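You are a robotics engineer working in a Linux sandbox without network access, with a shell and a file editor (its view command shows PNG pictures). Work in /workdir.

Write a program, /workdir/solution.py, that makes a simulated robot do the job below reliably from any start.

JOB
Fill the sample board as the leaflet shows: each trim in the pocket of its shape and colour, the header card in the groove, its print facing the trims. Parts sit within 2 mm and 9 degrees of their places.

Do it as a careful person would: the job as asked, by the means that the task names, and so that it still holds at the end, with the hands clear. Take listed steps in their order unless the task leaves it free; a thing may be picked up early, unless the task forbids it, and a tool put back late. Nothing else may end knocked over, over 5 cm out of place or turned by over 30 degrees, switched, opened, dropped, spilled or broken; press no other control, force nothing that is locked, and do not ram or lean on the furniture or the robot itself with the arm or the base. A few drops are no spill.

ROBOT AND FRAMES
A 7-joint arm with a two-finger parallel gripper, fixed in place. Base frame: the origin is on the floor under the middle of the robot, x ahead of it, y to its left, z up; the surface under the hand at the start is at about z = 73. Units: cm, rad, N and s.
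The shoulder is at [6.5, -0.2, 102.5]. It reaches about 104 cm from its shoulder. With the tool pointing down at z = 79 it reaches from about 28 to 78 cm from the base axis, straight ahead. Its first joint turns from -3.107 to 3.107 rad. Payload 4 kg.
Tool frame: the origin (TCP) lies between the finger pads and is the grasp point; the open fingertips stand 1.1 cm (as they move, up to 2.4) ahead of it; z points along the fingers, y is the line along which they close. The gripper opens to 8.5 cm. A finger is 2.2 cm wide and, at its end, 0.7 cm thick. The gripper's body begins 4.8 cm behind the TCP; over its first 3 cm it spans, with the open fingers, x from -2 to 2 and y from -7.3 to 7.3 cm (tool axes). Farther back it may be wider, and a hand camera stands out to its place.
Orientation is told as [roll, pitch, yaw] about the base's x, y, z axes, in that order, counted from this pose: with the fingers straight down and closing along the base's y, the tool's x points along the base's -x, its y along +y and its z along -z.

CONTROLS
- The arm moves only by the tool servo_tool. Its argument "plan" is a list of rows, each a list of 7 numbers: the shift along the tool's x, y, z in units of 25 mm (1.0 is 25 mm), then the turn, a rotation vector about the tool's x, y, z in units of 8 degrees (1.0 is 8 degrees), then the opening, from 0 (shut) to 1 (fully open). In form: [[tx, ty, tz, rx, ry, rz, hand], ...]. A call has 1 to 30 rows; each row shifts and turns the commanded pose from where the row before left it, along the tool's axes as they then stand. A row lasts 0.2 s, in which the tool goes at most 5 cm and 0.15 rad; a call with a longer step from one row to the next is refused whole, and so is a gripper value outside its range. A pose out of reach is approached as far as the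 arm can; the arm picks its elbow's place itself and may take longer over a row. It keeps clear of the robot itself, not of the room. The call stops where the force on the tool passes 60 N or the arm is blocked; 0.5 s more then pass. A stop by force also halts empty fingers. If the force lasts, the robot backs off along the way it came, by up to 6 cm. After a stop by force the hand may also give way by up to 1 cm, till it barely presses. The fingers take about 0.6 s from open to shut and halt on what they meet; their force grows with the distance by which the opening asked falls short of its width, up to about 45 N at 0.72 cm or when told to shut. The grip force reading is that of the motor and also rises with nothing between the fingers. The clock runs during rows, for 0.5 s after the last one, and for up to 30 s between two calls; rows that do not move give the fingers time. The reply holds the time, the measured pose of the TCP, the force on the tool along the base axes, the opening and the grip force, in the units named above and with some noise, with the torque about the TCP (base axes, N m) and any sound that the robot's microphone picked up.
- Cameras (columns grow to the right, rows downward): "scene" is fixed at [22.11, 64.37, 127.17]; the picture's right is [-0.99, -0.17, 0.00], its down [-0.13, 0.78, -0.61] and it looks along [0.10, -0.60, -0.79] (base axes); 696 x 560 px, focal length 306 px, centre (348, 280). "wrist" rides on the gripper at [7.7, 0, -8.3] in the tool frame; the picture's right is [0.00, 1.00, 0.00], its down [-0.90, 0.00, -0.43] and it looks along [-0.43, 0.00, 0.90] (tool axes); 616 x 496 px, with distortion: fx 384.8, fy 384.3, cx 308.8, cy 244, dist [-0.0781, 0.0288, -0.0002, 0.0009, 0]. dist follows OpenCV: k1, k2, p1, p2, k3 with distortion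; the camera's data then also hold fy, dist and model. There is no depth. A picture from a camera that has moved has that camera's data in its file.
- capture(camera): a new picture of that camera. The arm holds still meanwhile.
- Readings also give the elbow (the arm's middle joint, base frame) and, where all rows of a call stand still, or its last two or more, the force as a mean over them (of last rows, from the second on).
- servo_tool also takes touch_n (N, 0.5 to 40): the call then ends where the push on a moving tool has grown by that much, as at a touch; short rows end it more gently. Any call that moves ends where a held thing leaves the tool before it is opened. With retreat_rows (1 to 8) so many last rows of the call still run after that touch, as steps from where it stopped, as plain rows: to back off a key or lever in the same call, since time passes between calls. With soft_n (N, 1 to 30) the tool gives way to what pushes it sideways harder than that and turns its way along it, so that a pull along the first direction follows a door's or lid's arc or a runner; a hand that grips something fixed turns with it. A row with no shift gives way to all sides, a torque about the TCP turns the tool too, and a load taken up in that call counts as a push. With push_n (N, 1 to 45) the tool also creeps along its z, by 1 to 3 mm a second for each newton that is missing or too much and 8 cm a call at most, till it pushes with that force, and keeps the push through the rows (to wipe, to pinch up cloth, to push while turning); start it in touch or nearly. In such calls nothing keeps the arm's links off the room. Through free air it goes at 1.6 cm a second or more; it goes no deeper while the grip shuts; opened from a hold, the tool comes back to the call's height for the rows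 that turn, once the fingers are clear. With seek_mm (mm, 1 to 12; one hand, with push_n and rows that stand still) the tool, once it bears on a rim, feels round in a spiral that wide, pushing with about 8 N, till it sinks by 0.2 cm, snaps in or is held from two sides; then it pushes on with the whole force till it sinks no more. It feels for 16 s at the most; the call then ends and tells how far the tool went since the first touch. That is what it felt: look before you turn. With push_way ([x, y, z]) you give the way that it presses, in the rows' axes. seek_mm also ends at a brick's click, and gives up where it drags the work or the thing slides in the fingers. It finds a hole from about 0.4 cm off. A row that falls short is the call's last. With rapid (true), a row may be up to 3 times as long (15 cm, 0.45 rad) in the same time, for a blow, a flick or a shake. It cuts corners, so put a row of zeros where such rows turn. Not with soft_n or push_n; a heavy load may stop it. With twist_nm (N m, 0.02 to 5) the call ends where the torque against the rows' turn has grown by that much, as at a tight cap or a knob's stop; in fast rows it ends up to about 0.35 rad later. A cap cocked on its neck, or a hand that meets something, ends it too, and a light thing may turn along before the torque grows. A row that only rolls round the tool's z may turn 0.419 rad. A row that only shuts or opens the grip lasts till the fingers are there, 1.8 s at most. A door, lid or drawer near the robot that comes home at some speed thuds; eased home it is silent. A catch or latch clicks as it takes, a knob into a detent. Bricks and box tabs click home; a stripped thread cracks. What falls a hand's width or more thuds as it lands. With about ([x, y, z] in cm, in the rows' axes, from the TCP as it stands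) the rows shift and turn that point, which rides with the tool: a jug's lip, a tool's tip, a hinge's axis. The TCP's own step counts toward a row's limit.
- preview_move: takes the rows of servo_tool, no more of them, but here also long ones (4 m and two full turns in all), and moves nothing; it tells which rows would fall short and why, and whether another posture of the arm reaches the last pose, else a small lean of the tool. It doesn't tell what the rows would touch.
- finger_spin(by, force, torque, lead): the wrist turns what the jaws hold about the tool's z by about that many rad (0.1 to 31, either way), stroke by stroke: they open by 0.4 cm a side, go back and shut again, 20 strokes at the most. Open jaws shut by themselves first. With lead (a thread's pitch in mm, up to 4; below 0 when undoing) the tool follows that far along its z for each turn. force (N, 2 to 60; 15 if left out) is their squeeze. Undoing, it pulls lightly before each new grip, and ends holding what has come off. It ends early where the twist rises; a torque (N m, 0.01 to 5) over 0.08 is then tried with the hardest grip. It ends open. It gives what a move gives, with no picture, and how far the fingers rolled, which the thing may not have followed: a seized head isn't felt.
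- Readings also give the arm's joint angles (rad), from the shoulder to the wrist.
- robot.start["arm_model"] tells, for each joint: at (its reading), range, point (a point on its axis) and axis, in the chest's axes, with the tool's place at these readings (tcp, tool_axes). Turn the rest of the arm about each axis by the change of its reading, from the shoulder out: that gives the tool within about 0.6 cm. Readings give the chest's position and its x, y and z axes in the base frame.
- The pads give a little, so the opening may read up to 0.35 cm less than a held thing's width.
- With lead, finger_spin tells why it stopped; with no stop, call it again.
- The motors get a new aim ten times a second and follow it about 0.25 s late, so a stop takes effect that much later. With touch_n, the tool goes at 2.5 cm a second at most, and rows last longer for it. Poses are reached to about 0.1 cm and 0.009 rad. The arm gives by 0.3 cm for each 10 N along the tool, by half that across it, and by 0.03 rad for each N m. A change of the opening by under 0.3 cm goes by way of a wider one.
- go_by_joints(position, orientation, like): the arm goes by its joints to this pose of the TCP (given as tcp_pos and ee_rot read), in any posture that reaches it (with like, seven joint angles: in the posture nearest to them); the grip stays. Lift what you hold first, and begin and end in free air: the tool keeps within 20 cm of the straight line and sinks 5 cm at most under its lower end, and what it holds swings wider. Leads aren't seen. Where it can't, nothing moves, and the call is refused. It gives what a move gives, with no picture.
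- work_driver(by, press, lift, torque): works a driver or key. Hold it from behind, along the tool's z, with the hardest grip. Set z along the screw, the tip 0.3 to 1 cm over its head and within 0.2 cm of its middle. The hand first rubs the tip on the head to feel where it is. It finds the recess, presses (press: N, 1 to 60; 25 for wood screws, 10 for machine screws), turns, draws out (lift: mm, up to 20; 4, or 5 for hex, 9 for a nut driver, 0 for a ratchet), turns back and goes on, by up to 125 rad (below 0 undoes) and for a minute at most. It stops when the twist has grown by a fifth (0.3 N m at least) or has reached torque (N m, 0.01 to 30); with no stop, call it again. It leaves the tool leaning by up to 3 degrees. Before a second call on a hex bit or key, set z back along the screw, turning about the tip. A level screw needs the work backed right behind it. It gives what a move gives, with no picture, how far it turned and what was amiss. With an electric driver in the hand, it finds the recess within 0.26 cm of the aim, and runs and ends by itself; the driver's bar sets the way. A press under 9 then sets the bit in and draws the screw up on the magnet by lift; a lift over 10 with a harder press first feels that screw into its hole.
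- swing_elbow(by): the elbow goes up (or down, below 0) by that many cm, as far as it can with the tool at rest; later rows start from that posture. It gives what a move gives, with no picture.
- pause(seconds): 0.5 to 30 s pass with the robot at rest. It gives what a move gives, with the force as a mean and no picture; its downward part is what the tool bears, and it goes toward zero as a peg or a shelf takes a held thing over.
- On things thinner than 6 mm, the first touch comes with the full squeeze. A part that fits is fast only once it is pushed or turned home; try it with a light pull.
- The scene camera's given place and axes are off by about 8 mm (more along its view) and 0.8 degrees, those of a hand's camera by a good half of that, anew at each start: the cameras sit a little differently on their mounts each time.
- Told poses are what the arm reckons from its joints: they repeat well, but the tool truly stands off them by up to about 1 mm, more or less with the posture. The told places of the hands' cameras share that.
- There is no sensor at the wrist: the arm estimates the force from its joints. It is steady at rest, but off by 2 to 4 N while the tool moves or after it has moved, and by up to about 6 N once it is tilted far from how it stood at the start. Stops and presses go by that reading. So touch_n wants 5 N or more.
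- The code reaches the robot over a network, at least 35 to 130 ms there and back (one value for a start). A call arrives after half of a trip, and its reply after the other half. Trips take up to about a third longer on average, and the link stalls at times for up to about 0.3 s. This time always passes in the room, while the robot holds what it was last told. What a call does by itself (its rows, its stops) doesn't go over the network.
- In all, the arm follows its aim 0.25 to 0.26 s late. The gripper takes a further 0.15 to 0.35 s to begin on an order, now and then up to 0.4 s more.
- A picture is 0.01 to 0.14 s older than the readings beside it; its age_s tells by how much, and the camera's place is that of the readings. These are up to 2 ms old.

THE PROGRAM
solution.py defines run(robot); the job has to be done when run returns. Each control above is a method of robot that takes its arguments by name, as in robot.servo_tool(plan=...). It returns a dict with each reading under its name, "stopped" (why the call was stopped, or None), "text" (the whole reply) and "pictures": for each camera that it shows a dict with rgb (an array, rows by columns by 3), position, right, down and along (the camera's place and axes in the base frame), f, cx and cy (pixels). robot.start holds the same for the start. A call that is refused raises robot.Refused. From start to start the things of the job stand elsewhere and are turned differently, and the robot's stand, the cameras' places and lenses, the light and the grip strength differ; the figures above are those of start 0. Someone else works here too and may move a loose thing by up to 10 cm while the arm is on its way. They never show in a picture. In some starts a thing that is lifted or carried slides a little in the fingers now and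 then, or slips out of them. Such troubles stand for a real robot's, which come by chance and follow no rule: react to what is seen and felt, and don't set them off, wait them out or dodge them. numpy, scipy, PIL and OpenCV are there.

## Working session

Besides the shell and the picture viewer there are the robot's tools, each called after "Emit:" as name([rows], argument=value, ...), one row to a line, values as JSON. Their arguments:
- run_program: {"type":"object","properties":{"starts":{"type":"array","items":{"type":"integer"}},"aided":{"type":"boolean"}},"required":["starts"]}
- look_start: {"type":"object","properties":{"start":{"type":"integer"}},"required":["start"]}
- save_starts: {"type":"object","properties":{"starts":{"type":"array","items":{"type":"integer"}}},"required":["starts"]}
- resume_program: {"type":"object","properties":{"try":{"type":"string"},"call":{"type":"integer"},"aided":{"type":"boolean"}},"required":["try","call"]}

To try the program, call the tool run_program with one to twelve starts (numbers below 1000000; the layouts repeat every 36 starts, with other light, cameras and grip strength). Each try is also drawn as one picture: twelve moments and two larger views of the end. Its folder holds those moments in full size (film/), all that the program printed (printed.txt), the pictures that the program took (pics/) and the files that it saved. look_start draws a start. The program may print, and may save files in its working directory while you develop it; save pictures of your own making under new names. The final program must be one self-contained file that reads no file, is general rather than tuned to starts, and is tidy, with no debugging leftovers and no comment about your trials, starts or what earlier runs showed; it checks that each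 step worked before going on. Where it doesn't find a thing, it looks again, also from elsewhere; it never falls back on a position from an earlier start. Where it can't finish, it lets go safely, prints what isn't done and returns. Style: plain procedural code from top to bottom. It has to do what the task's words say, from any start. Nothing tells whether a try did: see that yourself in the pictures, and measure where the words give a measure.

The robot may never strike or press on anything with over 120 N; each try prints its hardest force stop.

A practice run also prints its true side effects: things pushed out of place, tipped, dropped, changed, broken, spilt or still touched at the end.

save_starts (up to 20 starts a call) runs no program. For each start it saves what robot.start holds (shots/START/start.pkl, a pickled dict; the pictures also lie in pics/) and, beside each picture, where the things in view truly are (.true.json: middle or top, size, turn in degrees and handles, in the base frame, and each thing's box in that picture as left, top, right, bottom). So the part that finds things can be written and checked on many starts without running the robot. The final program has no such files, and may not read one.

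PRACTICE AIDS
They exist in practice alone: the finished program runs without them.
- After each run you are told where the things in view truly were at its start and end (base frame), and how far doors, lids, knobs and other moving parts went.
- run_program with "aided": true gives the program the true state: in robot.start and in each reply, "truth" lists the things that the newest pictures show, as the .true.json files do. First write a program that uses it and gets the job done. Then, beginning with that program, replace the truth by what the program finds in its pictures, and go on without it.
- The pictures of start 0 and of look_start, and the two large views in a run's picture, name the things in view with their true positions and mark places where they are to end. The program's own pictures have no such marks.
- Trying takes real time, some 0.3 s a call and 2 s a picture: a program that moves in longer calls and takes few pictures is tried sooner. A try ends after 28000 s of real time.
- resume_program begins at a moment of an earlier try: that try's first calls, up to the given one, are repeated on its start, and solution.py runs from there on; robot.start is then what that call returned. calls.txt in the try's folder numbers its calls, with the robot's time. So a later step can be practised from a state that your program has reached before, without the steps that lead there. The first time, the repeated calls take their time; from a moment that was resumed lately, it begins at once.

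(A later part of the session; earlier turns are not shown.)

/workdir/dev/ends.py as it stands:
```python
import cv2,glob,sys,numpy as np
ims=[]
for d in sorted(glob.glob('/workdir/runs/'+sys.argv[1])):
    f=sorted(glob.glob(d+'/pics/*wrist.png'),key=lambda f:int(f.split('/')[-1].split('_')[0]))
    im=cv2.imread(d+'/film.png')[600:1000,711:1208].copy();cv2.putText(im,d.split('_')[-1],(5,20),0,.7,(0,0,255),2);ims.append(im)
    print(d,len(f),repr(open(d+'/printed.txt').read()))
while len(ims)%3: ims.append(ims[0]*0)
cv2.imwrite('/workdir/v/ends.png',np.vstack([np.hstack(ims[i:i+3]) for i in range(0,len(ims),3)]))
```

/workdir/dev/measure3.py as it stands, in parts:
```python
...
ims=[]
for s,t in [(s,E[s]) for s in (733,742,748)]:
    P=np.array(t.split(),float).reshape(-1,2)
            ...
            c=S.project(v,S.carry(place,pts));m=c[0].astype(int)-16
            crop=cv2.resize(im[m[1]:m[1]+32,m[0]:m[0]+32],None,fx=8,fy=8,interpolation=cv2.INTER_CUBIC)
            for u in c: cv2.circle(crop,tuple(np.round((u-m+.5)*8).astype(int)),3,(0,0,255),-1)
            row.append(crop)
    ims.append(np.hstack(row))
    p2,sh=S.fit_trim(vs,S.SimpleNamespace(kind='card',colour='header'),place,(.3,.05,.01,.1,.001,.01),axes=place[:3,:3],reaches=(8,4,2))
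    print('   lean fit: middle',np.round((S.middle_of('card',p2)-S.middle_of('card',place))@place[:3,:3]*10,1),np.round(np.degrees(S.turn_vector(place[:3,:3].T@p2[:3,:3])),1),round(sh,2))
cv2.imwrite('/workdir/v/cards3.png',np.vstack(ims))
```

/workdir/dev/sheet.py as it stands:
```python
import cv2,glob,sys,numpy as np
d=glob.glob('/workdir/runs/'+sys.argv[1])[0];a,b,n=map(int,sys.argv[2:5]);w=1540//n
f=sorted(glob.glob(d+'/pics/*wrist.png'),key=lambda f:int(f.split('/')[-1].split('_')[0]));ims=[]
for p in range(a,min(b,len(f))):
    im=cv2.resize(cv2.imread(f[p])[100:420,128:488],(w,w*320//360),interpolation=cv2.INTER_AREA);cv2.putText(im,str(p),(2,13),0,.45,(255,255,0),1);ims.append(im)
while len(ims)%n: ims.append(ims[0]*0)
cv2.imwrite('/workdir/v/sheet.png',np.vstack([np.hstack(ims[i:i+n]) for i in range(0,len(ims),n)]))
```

```bash
cd /workdir/dev && python ends.py '037*' && python - <<'EOF'
t=open('measure3.py').read()
a=t.index("E={");b=t.index("kinds=")
E='''E={721:"43.9 28.6 47.7 24.8 51.5 20.9 55.4 17.0 46.7 31.4 50.5 27.6 54.4 23.7 58.3 19.9 49.2 33.8 53.0 30.1 56.8 26.2 60.7 22.4 51.7 36.3 55.5 32.5 59.4 28.7 63.2 24.9",
723:"41.2 4.1 41.2 -1.3 41.2 -6.8 41.2 -12.1 45.2 4.1 45.3 -1.3 45.2 -6.7 45.2 -12.1 48.8 4.1 48.7 -1.4 48.7 -6.8 48.7 -12.1 52.1 4.1 52.2 -1.4 52.2 -6.7 52.3 -12.1",
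726:"33.3 39.1 37.2 35.2 40.9 31.5 44.8 27.6 36.2 42.0 39.9 38.1 43.8 34.3 47.6 30.5 38.6 44.5 42.5 40.6 46.2 36.8 50.1 32.9 41.0 46.9 44.9 43.0 48.8 39.3 52.6 35.5",
728:"29.7 35.6 33.7 31.7 37.3 27.9 41.2 24.1 32.6 38.5 36.5 34.6 40.3 30.8 44.1 27.0 35.1 40.9 38.9 37.1 42.8 33.2 46.6 29.4 37.6 43.4 41.4 39.6 45.3 35.7 49.0 31.9",
730:"33.3 32.1 37.2 28.3 40.9 24.4 44.8 20.6 36.1 34.8 40.0 31.1 43.8 27.2 47.7 23.4 38.6 37.4 42.4 33.5 46.2 29.6 50.1 25.9 41.1 39.9 44.8 36.0 48.8 32.2 52.6 28.4",
734:"41.1 -10.9 41.2 -16.2 41.2 -21.7 41.3 -27.0 45.2 -10.9 45.2 -16.3 45.2 -21.7 45.2 -27.1 48.6 -10.9 48.7 -16.3 48.8 -21.7 48.7 -27.1 52.2 -10.8 52.2 -16.3 52.2 -21.7 52.2 -27.1",
736:"29.8 35.6 33.6 31.8 37.4 27.9 41.2 24.1 32.6 38.4 36.4 34.7 40.3 30.8 44.1 27.0 35.1 41.0 38.9 37.1 42.7 33.2 46.6 29.4 37.5 43.4 41.4 39.5 45.2 35.7 49.0 31.9",
738:"41.2 -5.9 41.2 -11.3 41.2 -16.7 41.2 -22.1 45.2 -5.9 45.3 -11.3 45.3 -16.7 45.2 -22.1 48.7 -5.9 48.7 -11.3 48.7 -16.7 48.7 -22.2 52.2 -5.9 52.3 -11.2 52.2 -16.8 52.2 -22.1",
741:"40.4 32.0 44.1 28.2 48.0 24.5 51.8 20.7 43.2 34.9 47.1 31.1 50.8 27.3 54.7 23.4 45.6 37.4 49.4 33.6 53.2 29.8 57.2 25.9 48.1 39.8 52.0 36.0 55.8 32.2 59.6 28.4",
743:"33.3 32.1 37.2 28.2 41.0 24.4 44.8 20.6 36.2 34.9 40.0 31.1 43.8 27.3 47.6 23.4 38.6 37.4 42.4 33.6 46.2 29.7 50.1 25.9 41.1 39.8 44.9 36.0 48.7 32.2 52.5 28.4",
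745:"40.4 32.0 44.2 28.2 48.1 24.4 51.8 20.6 43.2 34.9 47.0 31.1 50.9 27.3 54.7 23.4 45.7 37.3 49.5 33.5 53.3 29.7 57.2 25.9 48.1 39.8 52.0 36.0 55.8 32.2 59.6 28.3",
749:"40.4 25.0 44.2 21.2 48.0 17.3 51.9 13.5 43.3 27.8 47.1 24.0 50.9 20.2 54.7 16.4 45.7 30.3 49.5 26.4 53.3 22.6 57.2 18.8 48.2 32.7 51.9 29.0 55.8 25.1 59.7 21.3"}
'''
t=(t[:a]+E+t[b:]).replace("035_","037_").replace("(733,742,748)","E").replace("fx=8,fy=8","fx=4,fy=4").replace(".5)*8).astype(int)),3",".5)*4).astype(int)),2")
t=t.replace("    ims.append(np.hstack(row))","    cv2.putText(row[0],str(s),(3,14),0,.5,(0,255,255),1);ims.append(np.hstack(row))")
t=t.replace("np.vstack(ims))","np.vstack([np.hstack(ims[i:i+2]) for i in range(0,12,2)]))")
open('measure5.py','w').write(t)
EOF
python measure5.py; for s in 721 723 726 728 730 734 736 738 741 743 745 749; do python sheet.py 037_start$s 16 200 16; cp ../v/sheet.png ../v/s$s.png; done; python - <<'EOF'
import cv2,numpy as np
for n,g in enumerate(((721,726),(728,730),(734,738),(741,743),(749,723),(736,745))):
    ims=[]
    for s in g:
        im=cv2.imread('/workdir/v/s%d.png'%s);bar=np.zeros((20,im.shape[1],3),np.uint8);cv2.putText(bar,'start %d'%s,(5,16),0,.6,(0,0,255),2);ims+=[bar,im]
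    cv2.imwrite('/workdir/v/pair%d.png'%n,np.vstack(ims))
EOF
```

```text
/workdir/runs/037_start721 93 ''
/workdir/runs/037_start723 86 ''
/workdir/runs/037_start726 93 ''
/workdir/runs/037_start728 89 ''
/workdir/runs/037_start730 99 ''
/workdir/runs/037_start734 104 ''
/workdir/runs/037_start736 89 ''
/workdir/runs/037_start738 114 ''
/workdir/runs/037_start741 92 ''
/workdir/runs/037_start743 98 ''
/workdir/runs/037_start745 87 ''
/workdir/runs/037_start749 106 ''
721 board yaw -45.0 trim max miss mm 1.0 card off mm [-1.   0.2 -0.4] deg [-0.1  0.1  0.1] share 0.94
   lean fit: middle [-1.  -0.  -0.1] [-0.2  0.   0.1] 0.94
723 board yaw -90.0 trim max miss mm 1.1 card off mm [-0.7 -0.3 -0.2] deg [-0.1  0.1 -0.1] share 0.91
   lean fit: middle [-0.7 -0.2 -0. ] [ 0.3  0.  -0.2] 0.91
726 board yaw -44.9 trim max miss mm 1.0 card off mm [-0.1 -0.1  0.1] deg [ 0.   0.2 -0. ] share 0.89
   lean fit: middle [-0. -0.  0.] [-0.   0.  -0.1] 0.88
728 board yaw -45.1 trim max miss mm 1.4 card off mm [ 0.6 -0.2  0. ] deg [0.  0.5 0.2] share 0.81
   lean fit: middle [ 0.6 -0.1 -0. ] [ 0.3  0.  -0.1] 0.81
730 board yaw -44.9 trim max miss mm 1.3 card off mm [ 0.1  0.  -0.2] deg [-0.  -0.1  0.2] share 0.87
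   lean fit: middle [ 0.1 -0.1 -0. ] [-0.  -0.   0.2] 0.87
734 board yaw -89.9 trim max miss mm 1.2 card off mm [ 0.1 -0.4  0.3] deg [-0.1  0.2  0.2] share 0.88
   lean fit: middle [ 0.1 -0.3  0.1] [-0.1  0.   0.1] 0.88
736 board yaw -45.1 trim max miss mm 1.0 card off mm [-0.2  0.  -0.2] deg [0.  0.2 0.2] share 0.90
   lean fit: middle [-0.1 -0.  -0. ] [0.1 0.  0.1] 0.9
738 board yaw -90.0 trim max miss mm 1.4 card off mm [ 0.5 -0.5  0.1] deg [-0.  -0.2  0.1] share 0.83
   lean fit: middle [ 0.4 -0.4  0. ] [ 0.2 -0.   0.2] 0.83
741 board yaw -44.9 trim max miss mm 1.1 card off mm [-0.8 -0.3 -0.5] deg [-0.1 -0.2 -0. ] share 0.81
   lean fit: middle [-1.  -0.5 -0.1] [ 0.3 -0.   0.1] 0.81
743 board yaw -45.0 trim max miss mm 0.7 card off mm [ 0.6 -0.8 -0.2] deg [-0.   0.1  0.2] share 0.71
   lean fit: middle [ 0.5 -0.6 -0. ] [0.7 0.  0.1] 0.72
745 board yaw -44.9 trim max miss mm 0.8 card off mm [0.1 0.1 0.1] deg [-0.1 -0.2  0.1] share 0.84
   lean fit: middle [ 0.1 -0.1 -0. ] [-0.6 -0.   0.2] 0.83
749 board yaw -45.0 trim max miss mm 1.2 card off mm [ 0.  -0.4  0. ] deg [-0.   0.2 -0.1] share 0.87
   lean fit: middle [ 0.  -0.4  0. ] [ 0.1  0.  -0.3] 0.88
```

View /workdir/v/cards3.png

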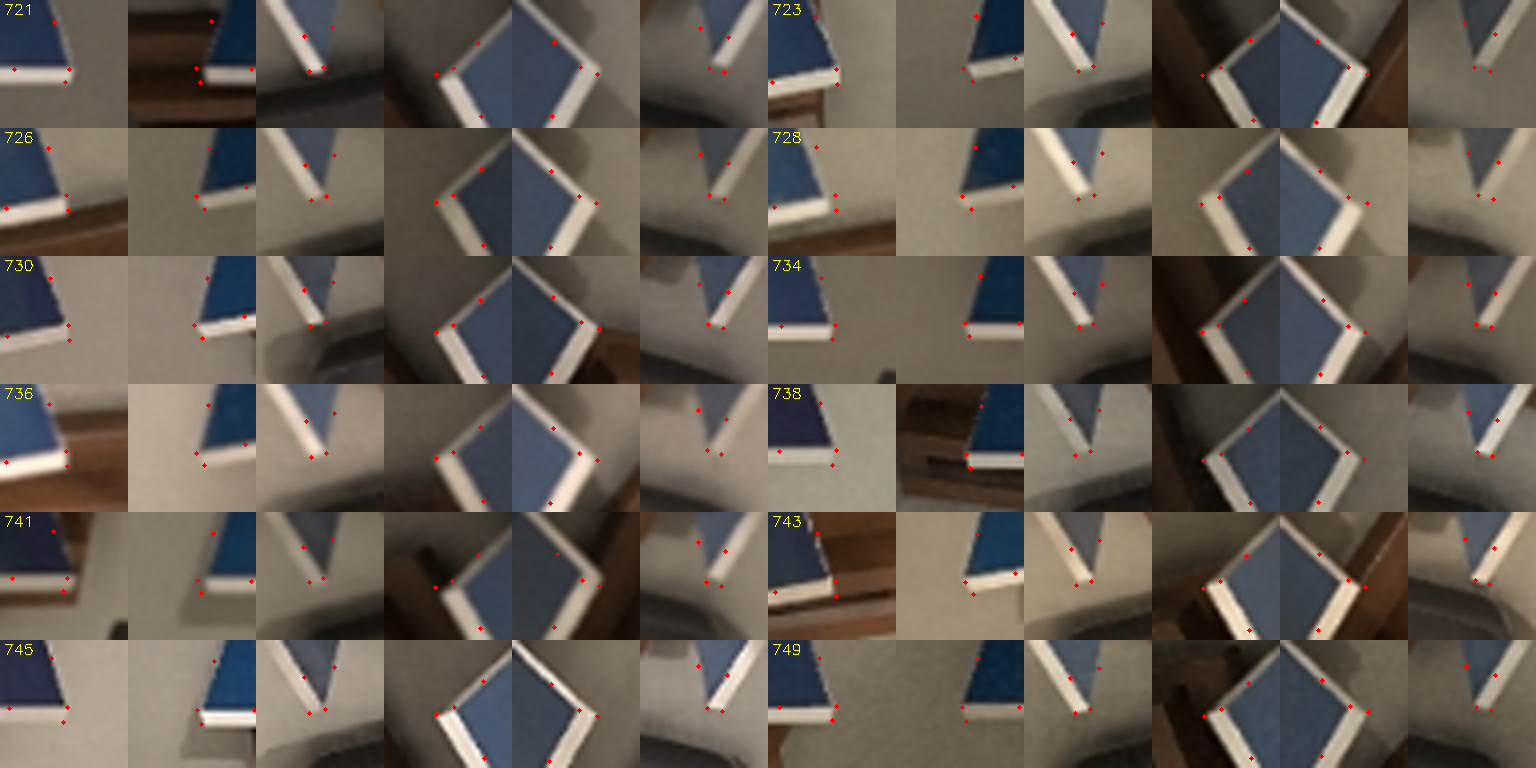

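```bash
cd /workdir && cmp solution.py dev/final_v3.py && echo same && wc -l solution.py && ls v/pair*.png && ls -d */ && ls -d runs/* 2>/dev/null | tail -15
```

```text
same
1802 solution.py
v/pair0.png
v/pair1.png
v/pair2.png
v/pair3.png
v/pair4.png
v/pair5.png
dev/
parts/
parts_before_hole/
pics/
runs/
shots/
start0/
v/
runs/036_start737
runs/036_start744
runs/036_start748
runs/037_start721
runs/037_start723
runs/037_start726
runs/037_start728
runs/037_start730
runs/037_start734
runs/037_start736
runs/037_start738
runs/037_start741
runs/037_start743
runs/037_start745
runs/037_start749
```

View /workdir/v/pair0.png

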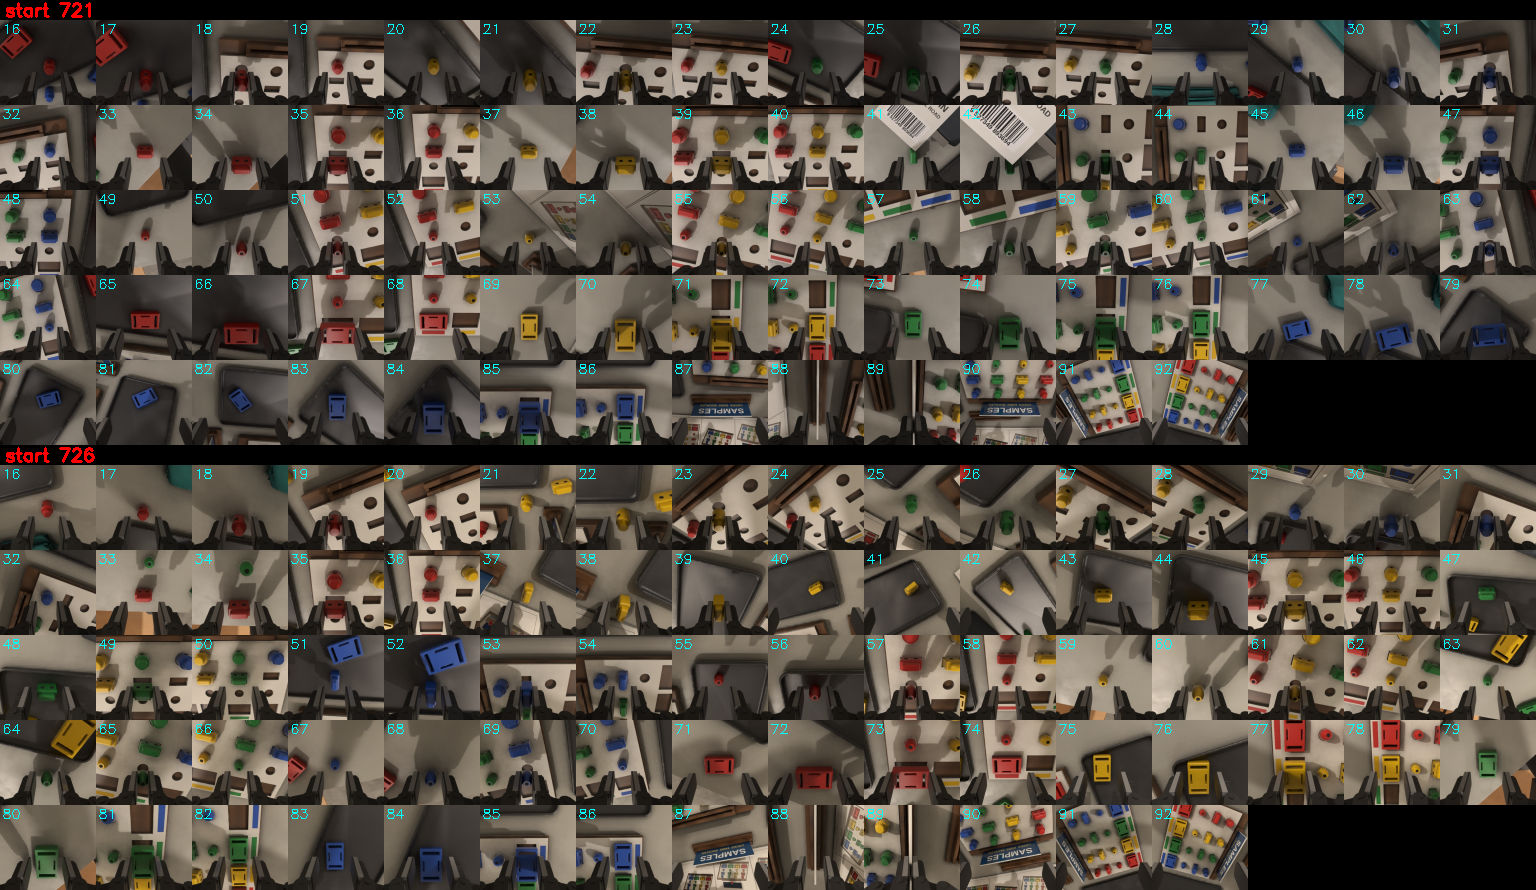

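View /workdir/v/pair1.png

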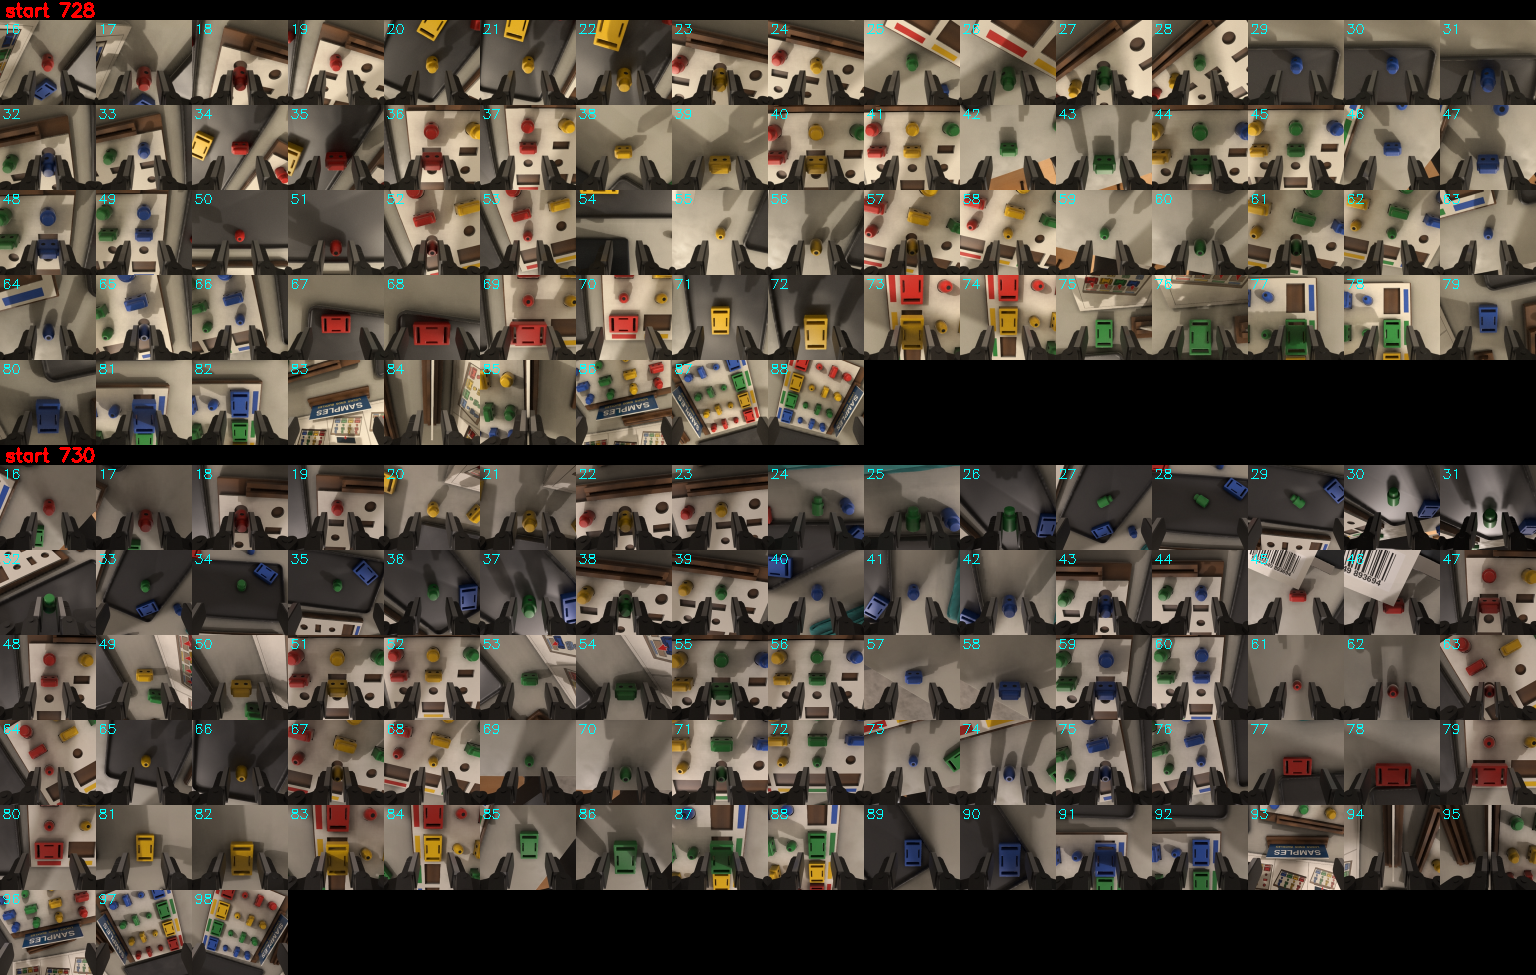

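View /workdir/v/pair2.png

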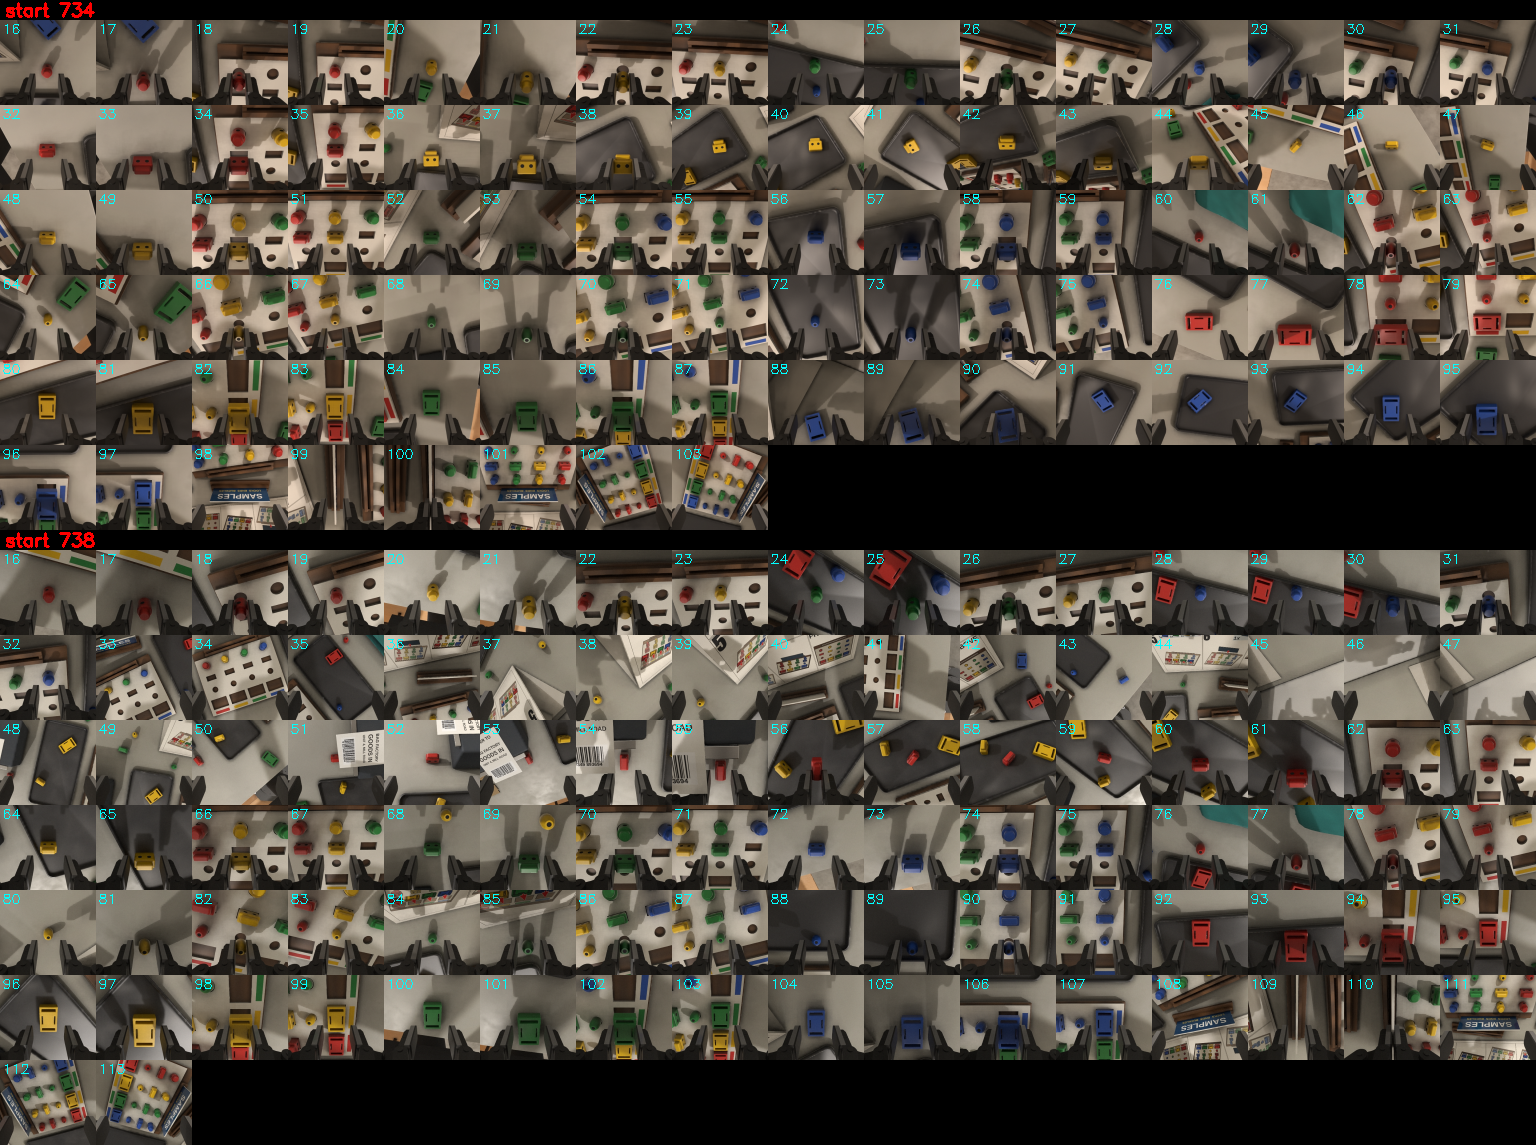

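View /workdir/v/pair3.png

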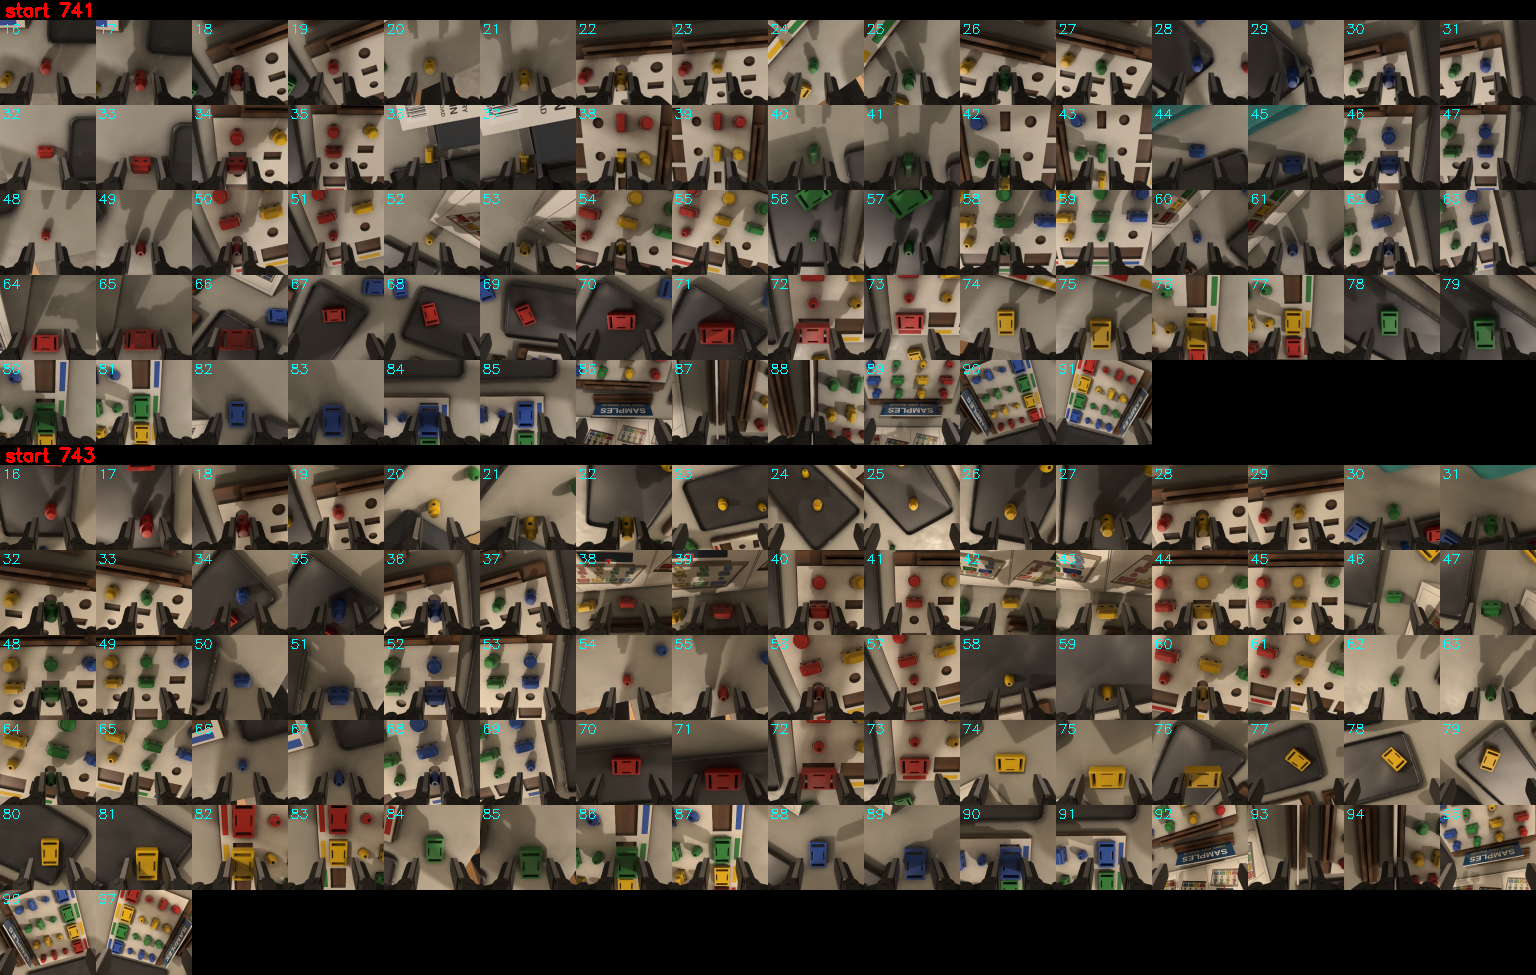

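View /workdir/v/pair4.png

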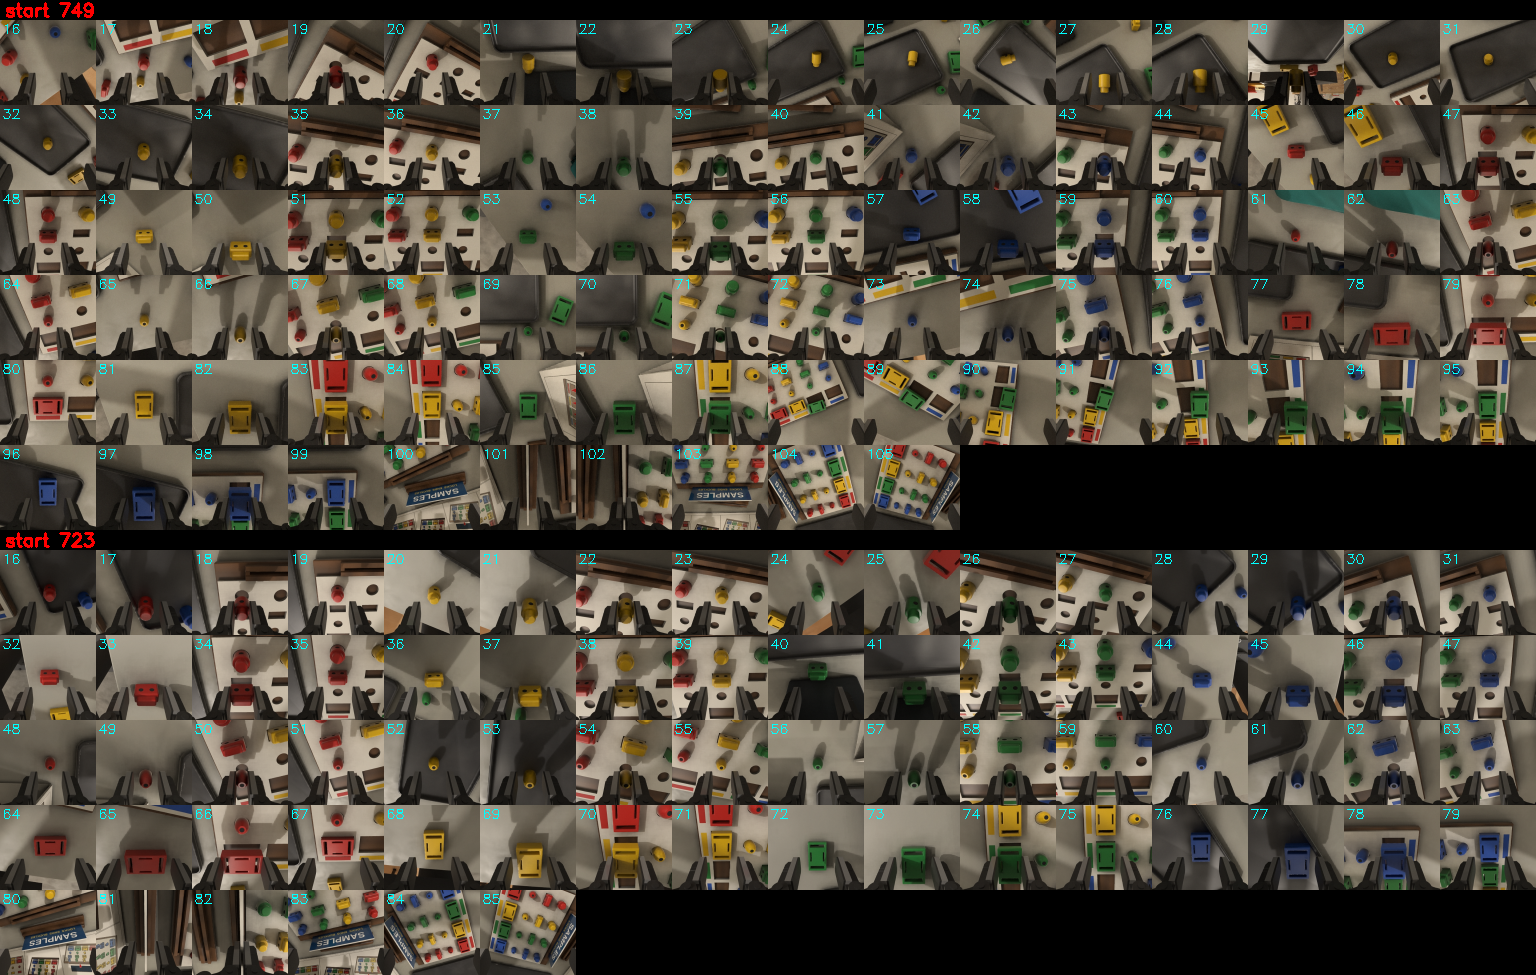

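```bash
cd /workdir && ls runs/037_start749 && ls runs/037_start749/pics | grep wrist.png | sed -n 84,97p && wc -l runs/037_start749/calls.txt && sed -n 1,5p runs/037_start749/calls.txt | cut -c1-250 && grep -il "left the\|leaves\|slip\|thud" runs/037_start*/calls.txt runs/037_start*/printed.txt; tail -75 runs/037_start749/calls.txt | cut -c1-200
```

```text
calls.txt
film
film.png
pics
printed.txt
solution.py
328_wrist.png
334_wrist.png
338_wrist.png
341_wrist.png
345_wrist.png
348_wrist.png
350_wrist.png
354_wrist.png
356_wrist.png
359_wrist.png
362_wrist.png
365_wrist.png
371_wrist.png
373_wrist.png
377 runs/037_start749/calls.txt
1 6.8 s servo_tool
2 6.8 s capture
3 12.1 s servo_tool
4 13.8 s swing_elbow
5 14.6 s servo_tool
303 531.9 s servo_tool
304 532.0 s capture
305 533.3 s servo_tool
306 538.9 s servo_tool
307 538.9 s capture
308 542.4 s servo_tool
309 542.4 s capture
310 547.6 s servo_tool
311 551.0 s swing_elbow
312 551.8 s servo_tool
313 551.8 s capture
314 554.8 s servo_tool
315 554.8 s capture
316 558.5 s servo_tool
317 558.6 s capture
318 559.6 s servo_tool
319 561.9 s servo_tool
320 562.0 s capture
321 563.8 s servo_tool
322 565.5 s servo_tool
323 565.5 s capture
324 566.5 s servo_tool
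325 568.3 s servo_tool
326 571.0 s servo_tool
327 572.6 s servo_tool
328 574.3 s servo_tool
329 574.4 s capture
330 577.5 s servo_tool
331 577.6 s capture
332 578.6 s servo_tool
333 580.9 s servo_tool
334 581.0 s capture
335 582.6 s servo_tool
336 585.1 s servo_tool
337 585.2 s capture
338 586.2 s servo_tool
339 587.9 s servo_tool
340 590.7 s servo_tool
341 592.2 s servo_tool
342 594.0 s servo_tool
343 594.0 s capture
344 601.4 s servo_tool
345 604.2 s servo_tool
346 606.7 s swing_elbow
347 607.4 s servo_tool
348 607.5 s capture
349 615.0 s servo_tool
350 618.1 s servo_tool
351 619.6 s swing_elbow
352 620.4 s servo_tool
353 620.4 s capture
354 623.4 s servo_tool
355 625.0 s servo_tool
356 626.9 s servo_tool
357 628.9 s servo_tool
358 633.6 s servo_tool
359 635.7 s servo_tool
360 635.7 s capture
361 637.3 s servo_tool
362 643.9 s servo_tool
363 646.4 s servo_tool
364 648.5 s servo_tool
365 649.9 s servo_tool
366 651.6 s servo_tool
367 656.8 s servo_tool
368 658.1 s swing_elbow
369 658.9 s servo_tool
370 658.9 s capture
371 662.8 s servo_tool
372 662.8 s capture
373 669.8 s servo_tool
374 671.9 s servo_tool
375 673.7 s swing_elbow
376 674.5 s servo_tool
377 674.5 s capture
```

View /workdir/v/pair5.png

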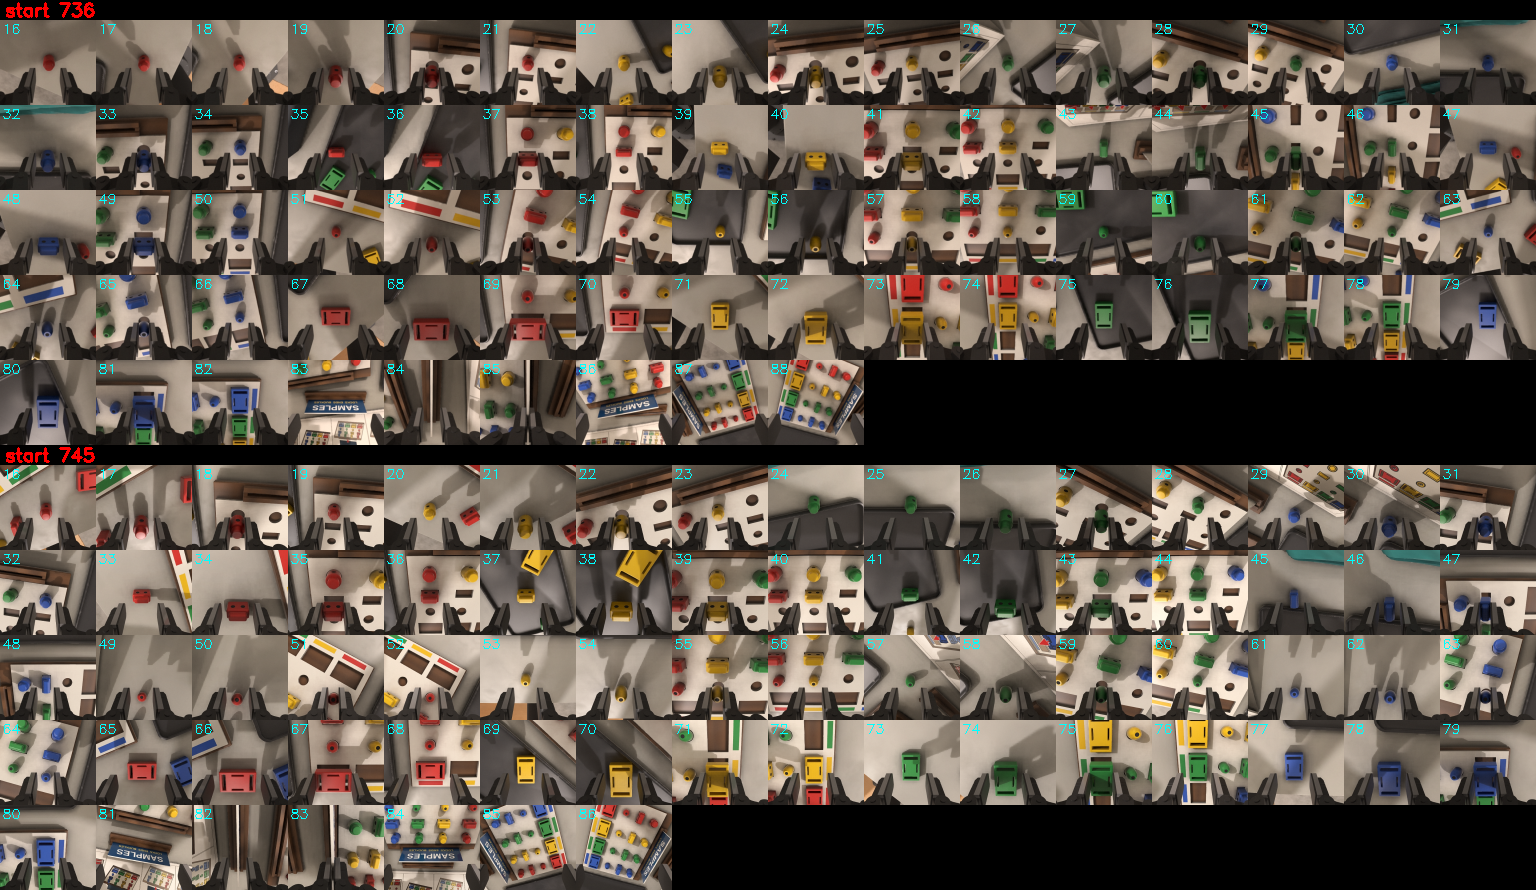

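```bash
cd /workdir && python3 - <<'E'
import cv2,glob,numpy as np
f=sorted(glob.glob('runs/037_start749/pics/*_wrist.png'))
print(len(f))
ims=[]
for i in (86,87,88,92,94,95):
    im=cv2.imread(f[i]); im=cv2.convertScaleAbs(im,alpha=1.4)
    cv2.putText(im,f[i].split('/')[-1],(5,22),0,0.7,(255,255,0),2); ims.append(cv2.resize(im,(493,397)))
cv2.imwrite('v/slip749.png',np.vstack([np.hstack(ims[:3]),np.hstack(ims[3:])]))
E
sed -n 294,308p runs/037_start749/calls.txt; grep -n "^def " solution.py | sed -n 1,200p | tail -60; grep -n -i "truth\|open(\|pickle\|imwrite\|debug\|trial\|start [0-9]" solution.py; for d in runs/037_*; do cmp $d/solution.py solution.py; done; wc -c runs/037_*/printed.txt
```

```text
106
294 517.6 s capture
295 521.2 s servo_tool
296 522.8 s swing_elbow
297 523.5 s servo_tool
298 523.5 s capture
299 524.6 s servo_tool
300 526.9 s servo_tool
301 527.0 s capture
302 528.5 s servo_tool
303 531.9 s servo_tool
304 532.0 s capture
305 533.3 s servo_tool
306 538.9 s servo_tool
307 538.9 s capture
308 542.4 s servo_tool
894:def touch_down(job, depth, step=0.1):
907:def finger_sections(opening):
916:def look(job):
952:def obstacles(job, without=None):
970:def hand_points(opening):
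985:def part_points(kind, pose):
993:def gaps(solids, pose, points):
1005:def awkwardness(job, solids, pose, points, lift=6.0):
1017:def out_of_sight(job, solids, kind, pose, tool):
1022:def closing_ways(kind, pose):
1032:def grips_on(kind, pose, purpose):
1063:def cramped_grips(kind, pose, grip):
1084:def free_spots(job, solids, near):
1094:def pocket_goals(job, part, pose, grip):
1105:def spot_goals(part, pose, tilt, spots):
1113:def moves_for(job, part, pose, purpose):
1141:def plan_move(job, part):
1159:def plan_drag(job, part):
1183:def route(job, goal, points, solids):
1195:def turn_shoulder_over(job, points, solids):
1213:def travel(job, goal, held=None):
1233:def view_of(job, target, distance, yaw=None, pitch=25 * DEG):
1255:def assume_board(job, board):
1261:def find_board(job):
1275:def measure_board(job):
1315:def survey(job):
1331:def regain_board(job):
1338:def how_it_lies(job, views, part, guess):
1361:def inspect(job, part, guess):
1376:def search_for(job, part):
1398:def holding(job, part):
1402:def let_go(job, play=RELEASE_PLAY):
1408:def set_down_here(job):
1413:def sees_in_place(job, view, part, reaches):
1423:def between_pads(job, part):
1433:def pick_up(job, part, move):
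1460:def track_held(job, view, part):
1470:def seated_tool(job, part):
1479:def lower_into(job, tool, depth, spread):
1502:def put_in_pocket(job, part, tool):
1528:def put_down(job, part, tool):
1547:def give_up_hold(job, part):
1566:def drag_out(job, part):
1580:def place_trim(job, part):
1600:def tipped(pose, side, angle):
1606:def front_view(job, pose):
1610:def fit_card(job, view, card, pose, slack):
1616:def card_in_groove(job, card):
1629:def card_in_holder(job, card):
1643:def card_grip(job, card):
1656:def track_card(view, card, pose):
1667:def pick_up_card(job, card):
1684:def square_card(job, card):
1699:def slot_card(job, card, reach):
1721:def put_in_groove(job, card):
1733:def straighten_card(job, card):
1747:def place_card(job, card):
1761:def check_board(job):
1773:def fill_board(job):
1783:def run(robot):
596:        trials = np.array([pose @ level_pose((x, y, 0), spin * 3 * DEG)
598:        total, seen = np.zeros(len(trials)), 1
604:            pixels = project(view, points[shown] @ trials[:, :3, :3].swapaxes(1, 2)
605:                             + trials[:, None, :3, 3])
610:        pose = trials[total.argmax()]
0 runs/037_start721/printed.txt
0 runs/037_start723/printed.txt
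0 runs/037_start726/printed.txt
0 runs/037_start728/printed.txt
0 runs/037_start730/printed.txt
0 runs/037_start734/printed.txt
0 runs/037_start736/printed.txt
0 runs/037_start738/printed.txt
0 runs/037_start741/printed.txt
0 runs/037_start743/printed.txt
0 runs/037_start745/printed.txt
0 runs/037_start749/printed.txt
0 total
```

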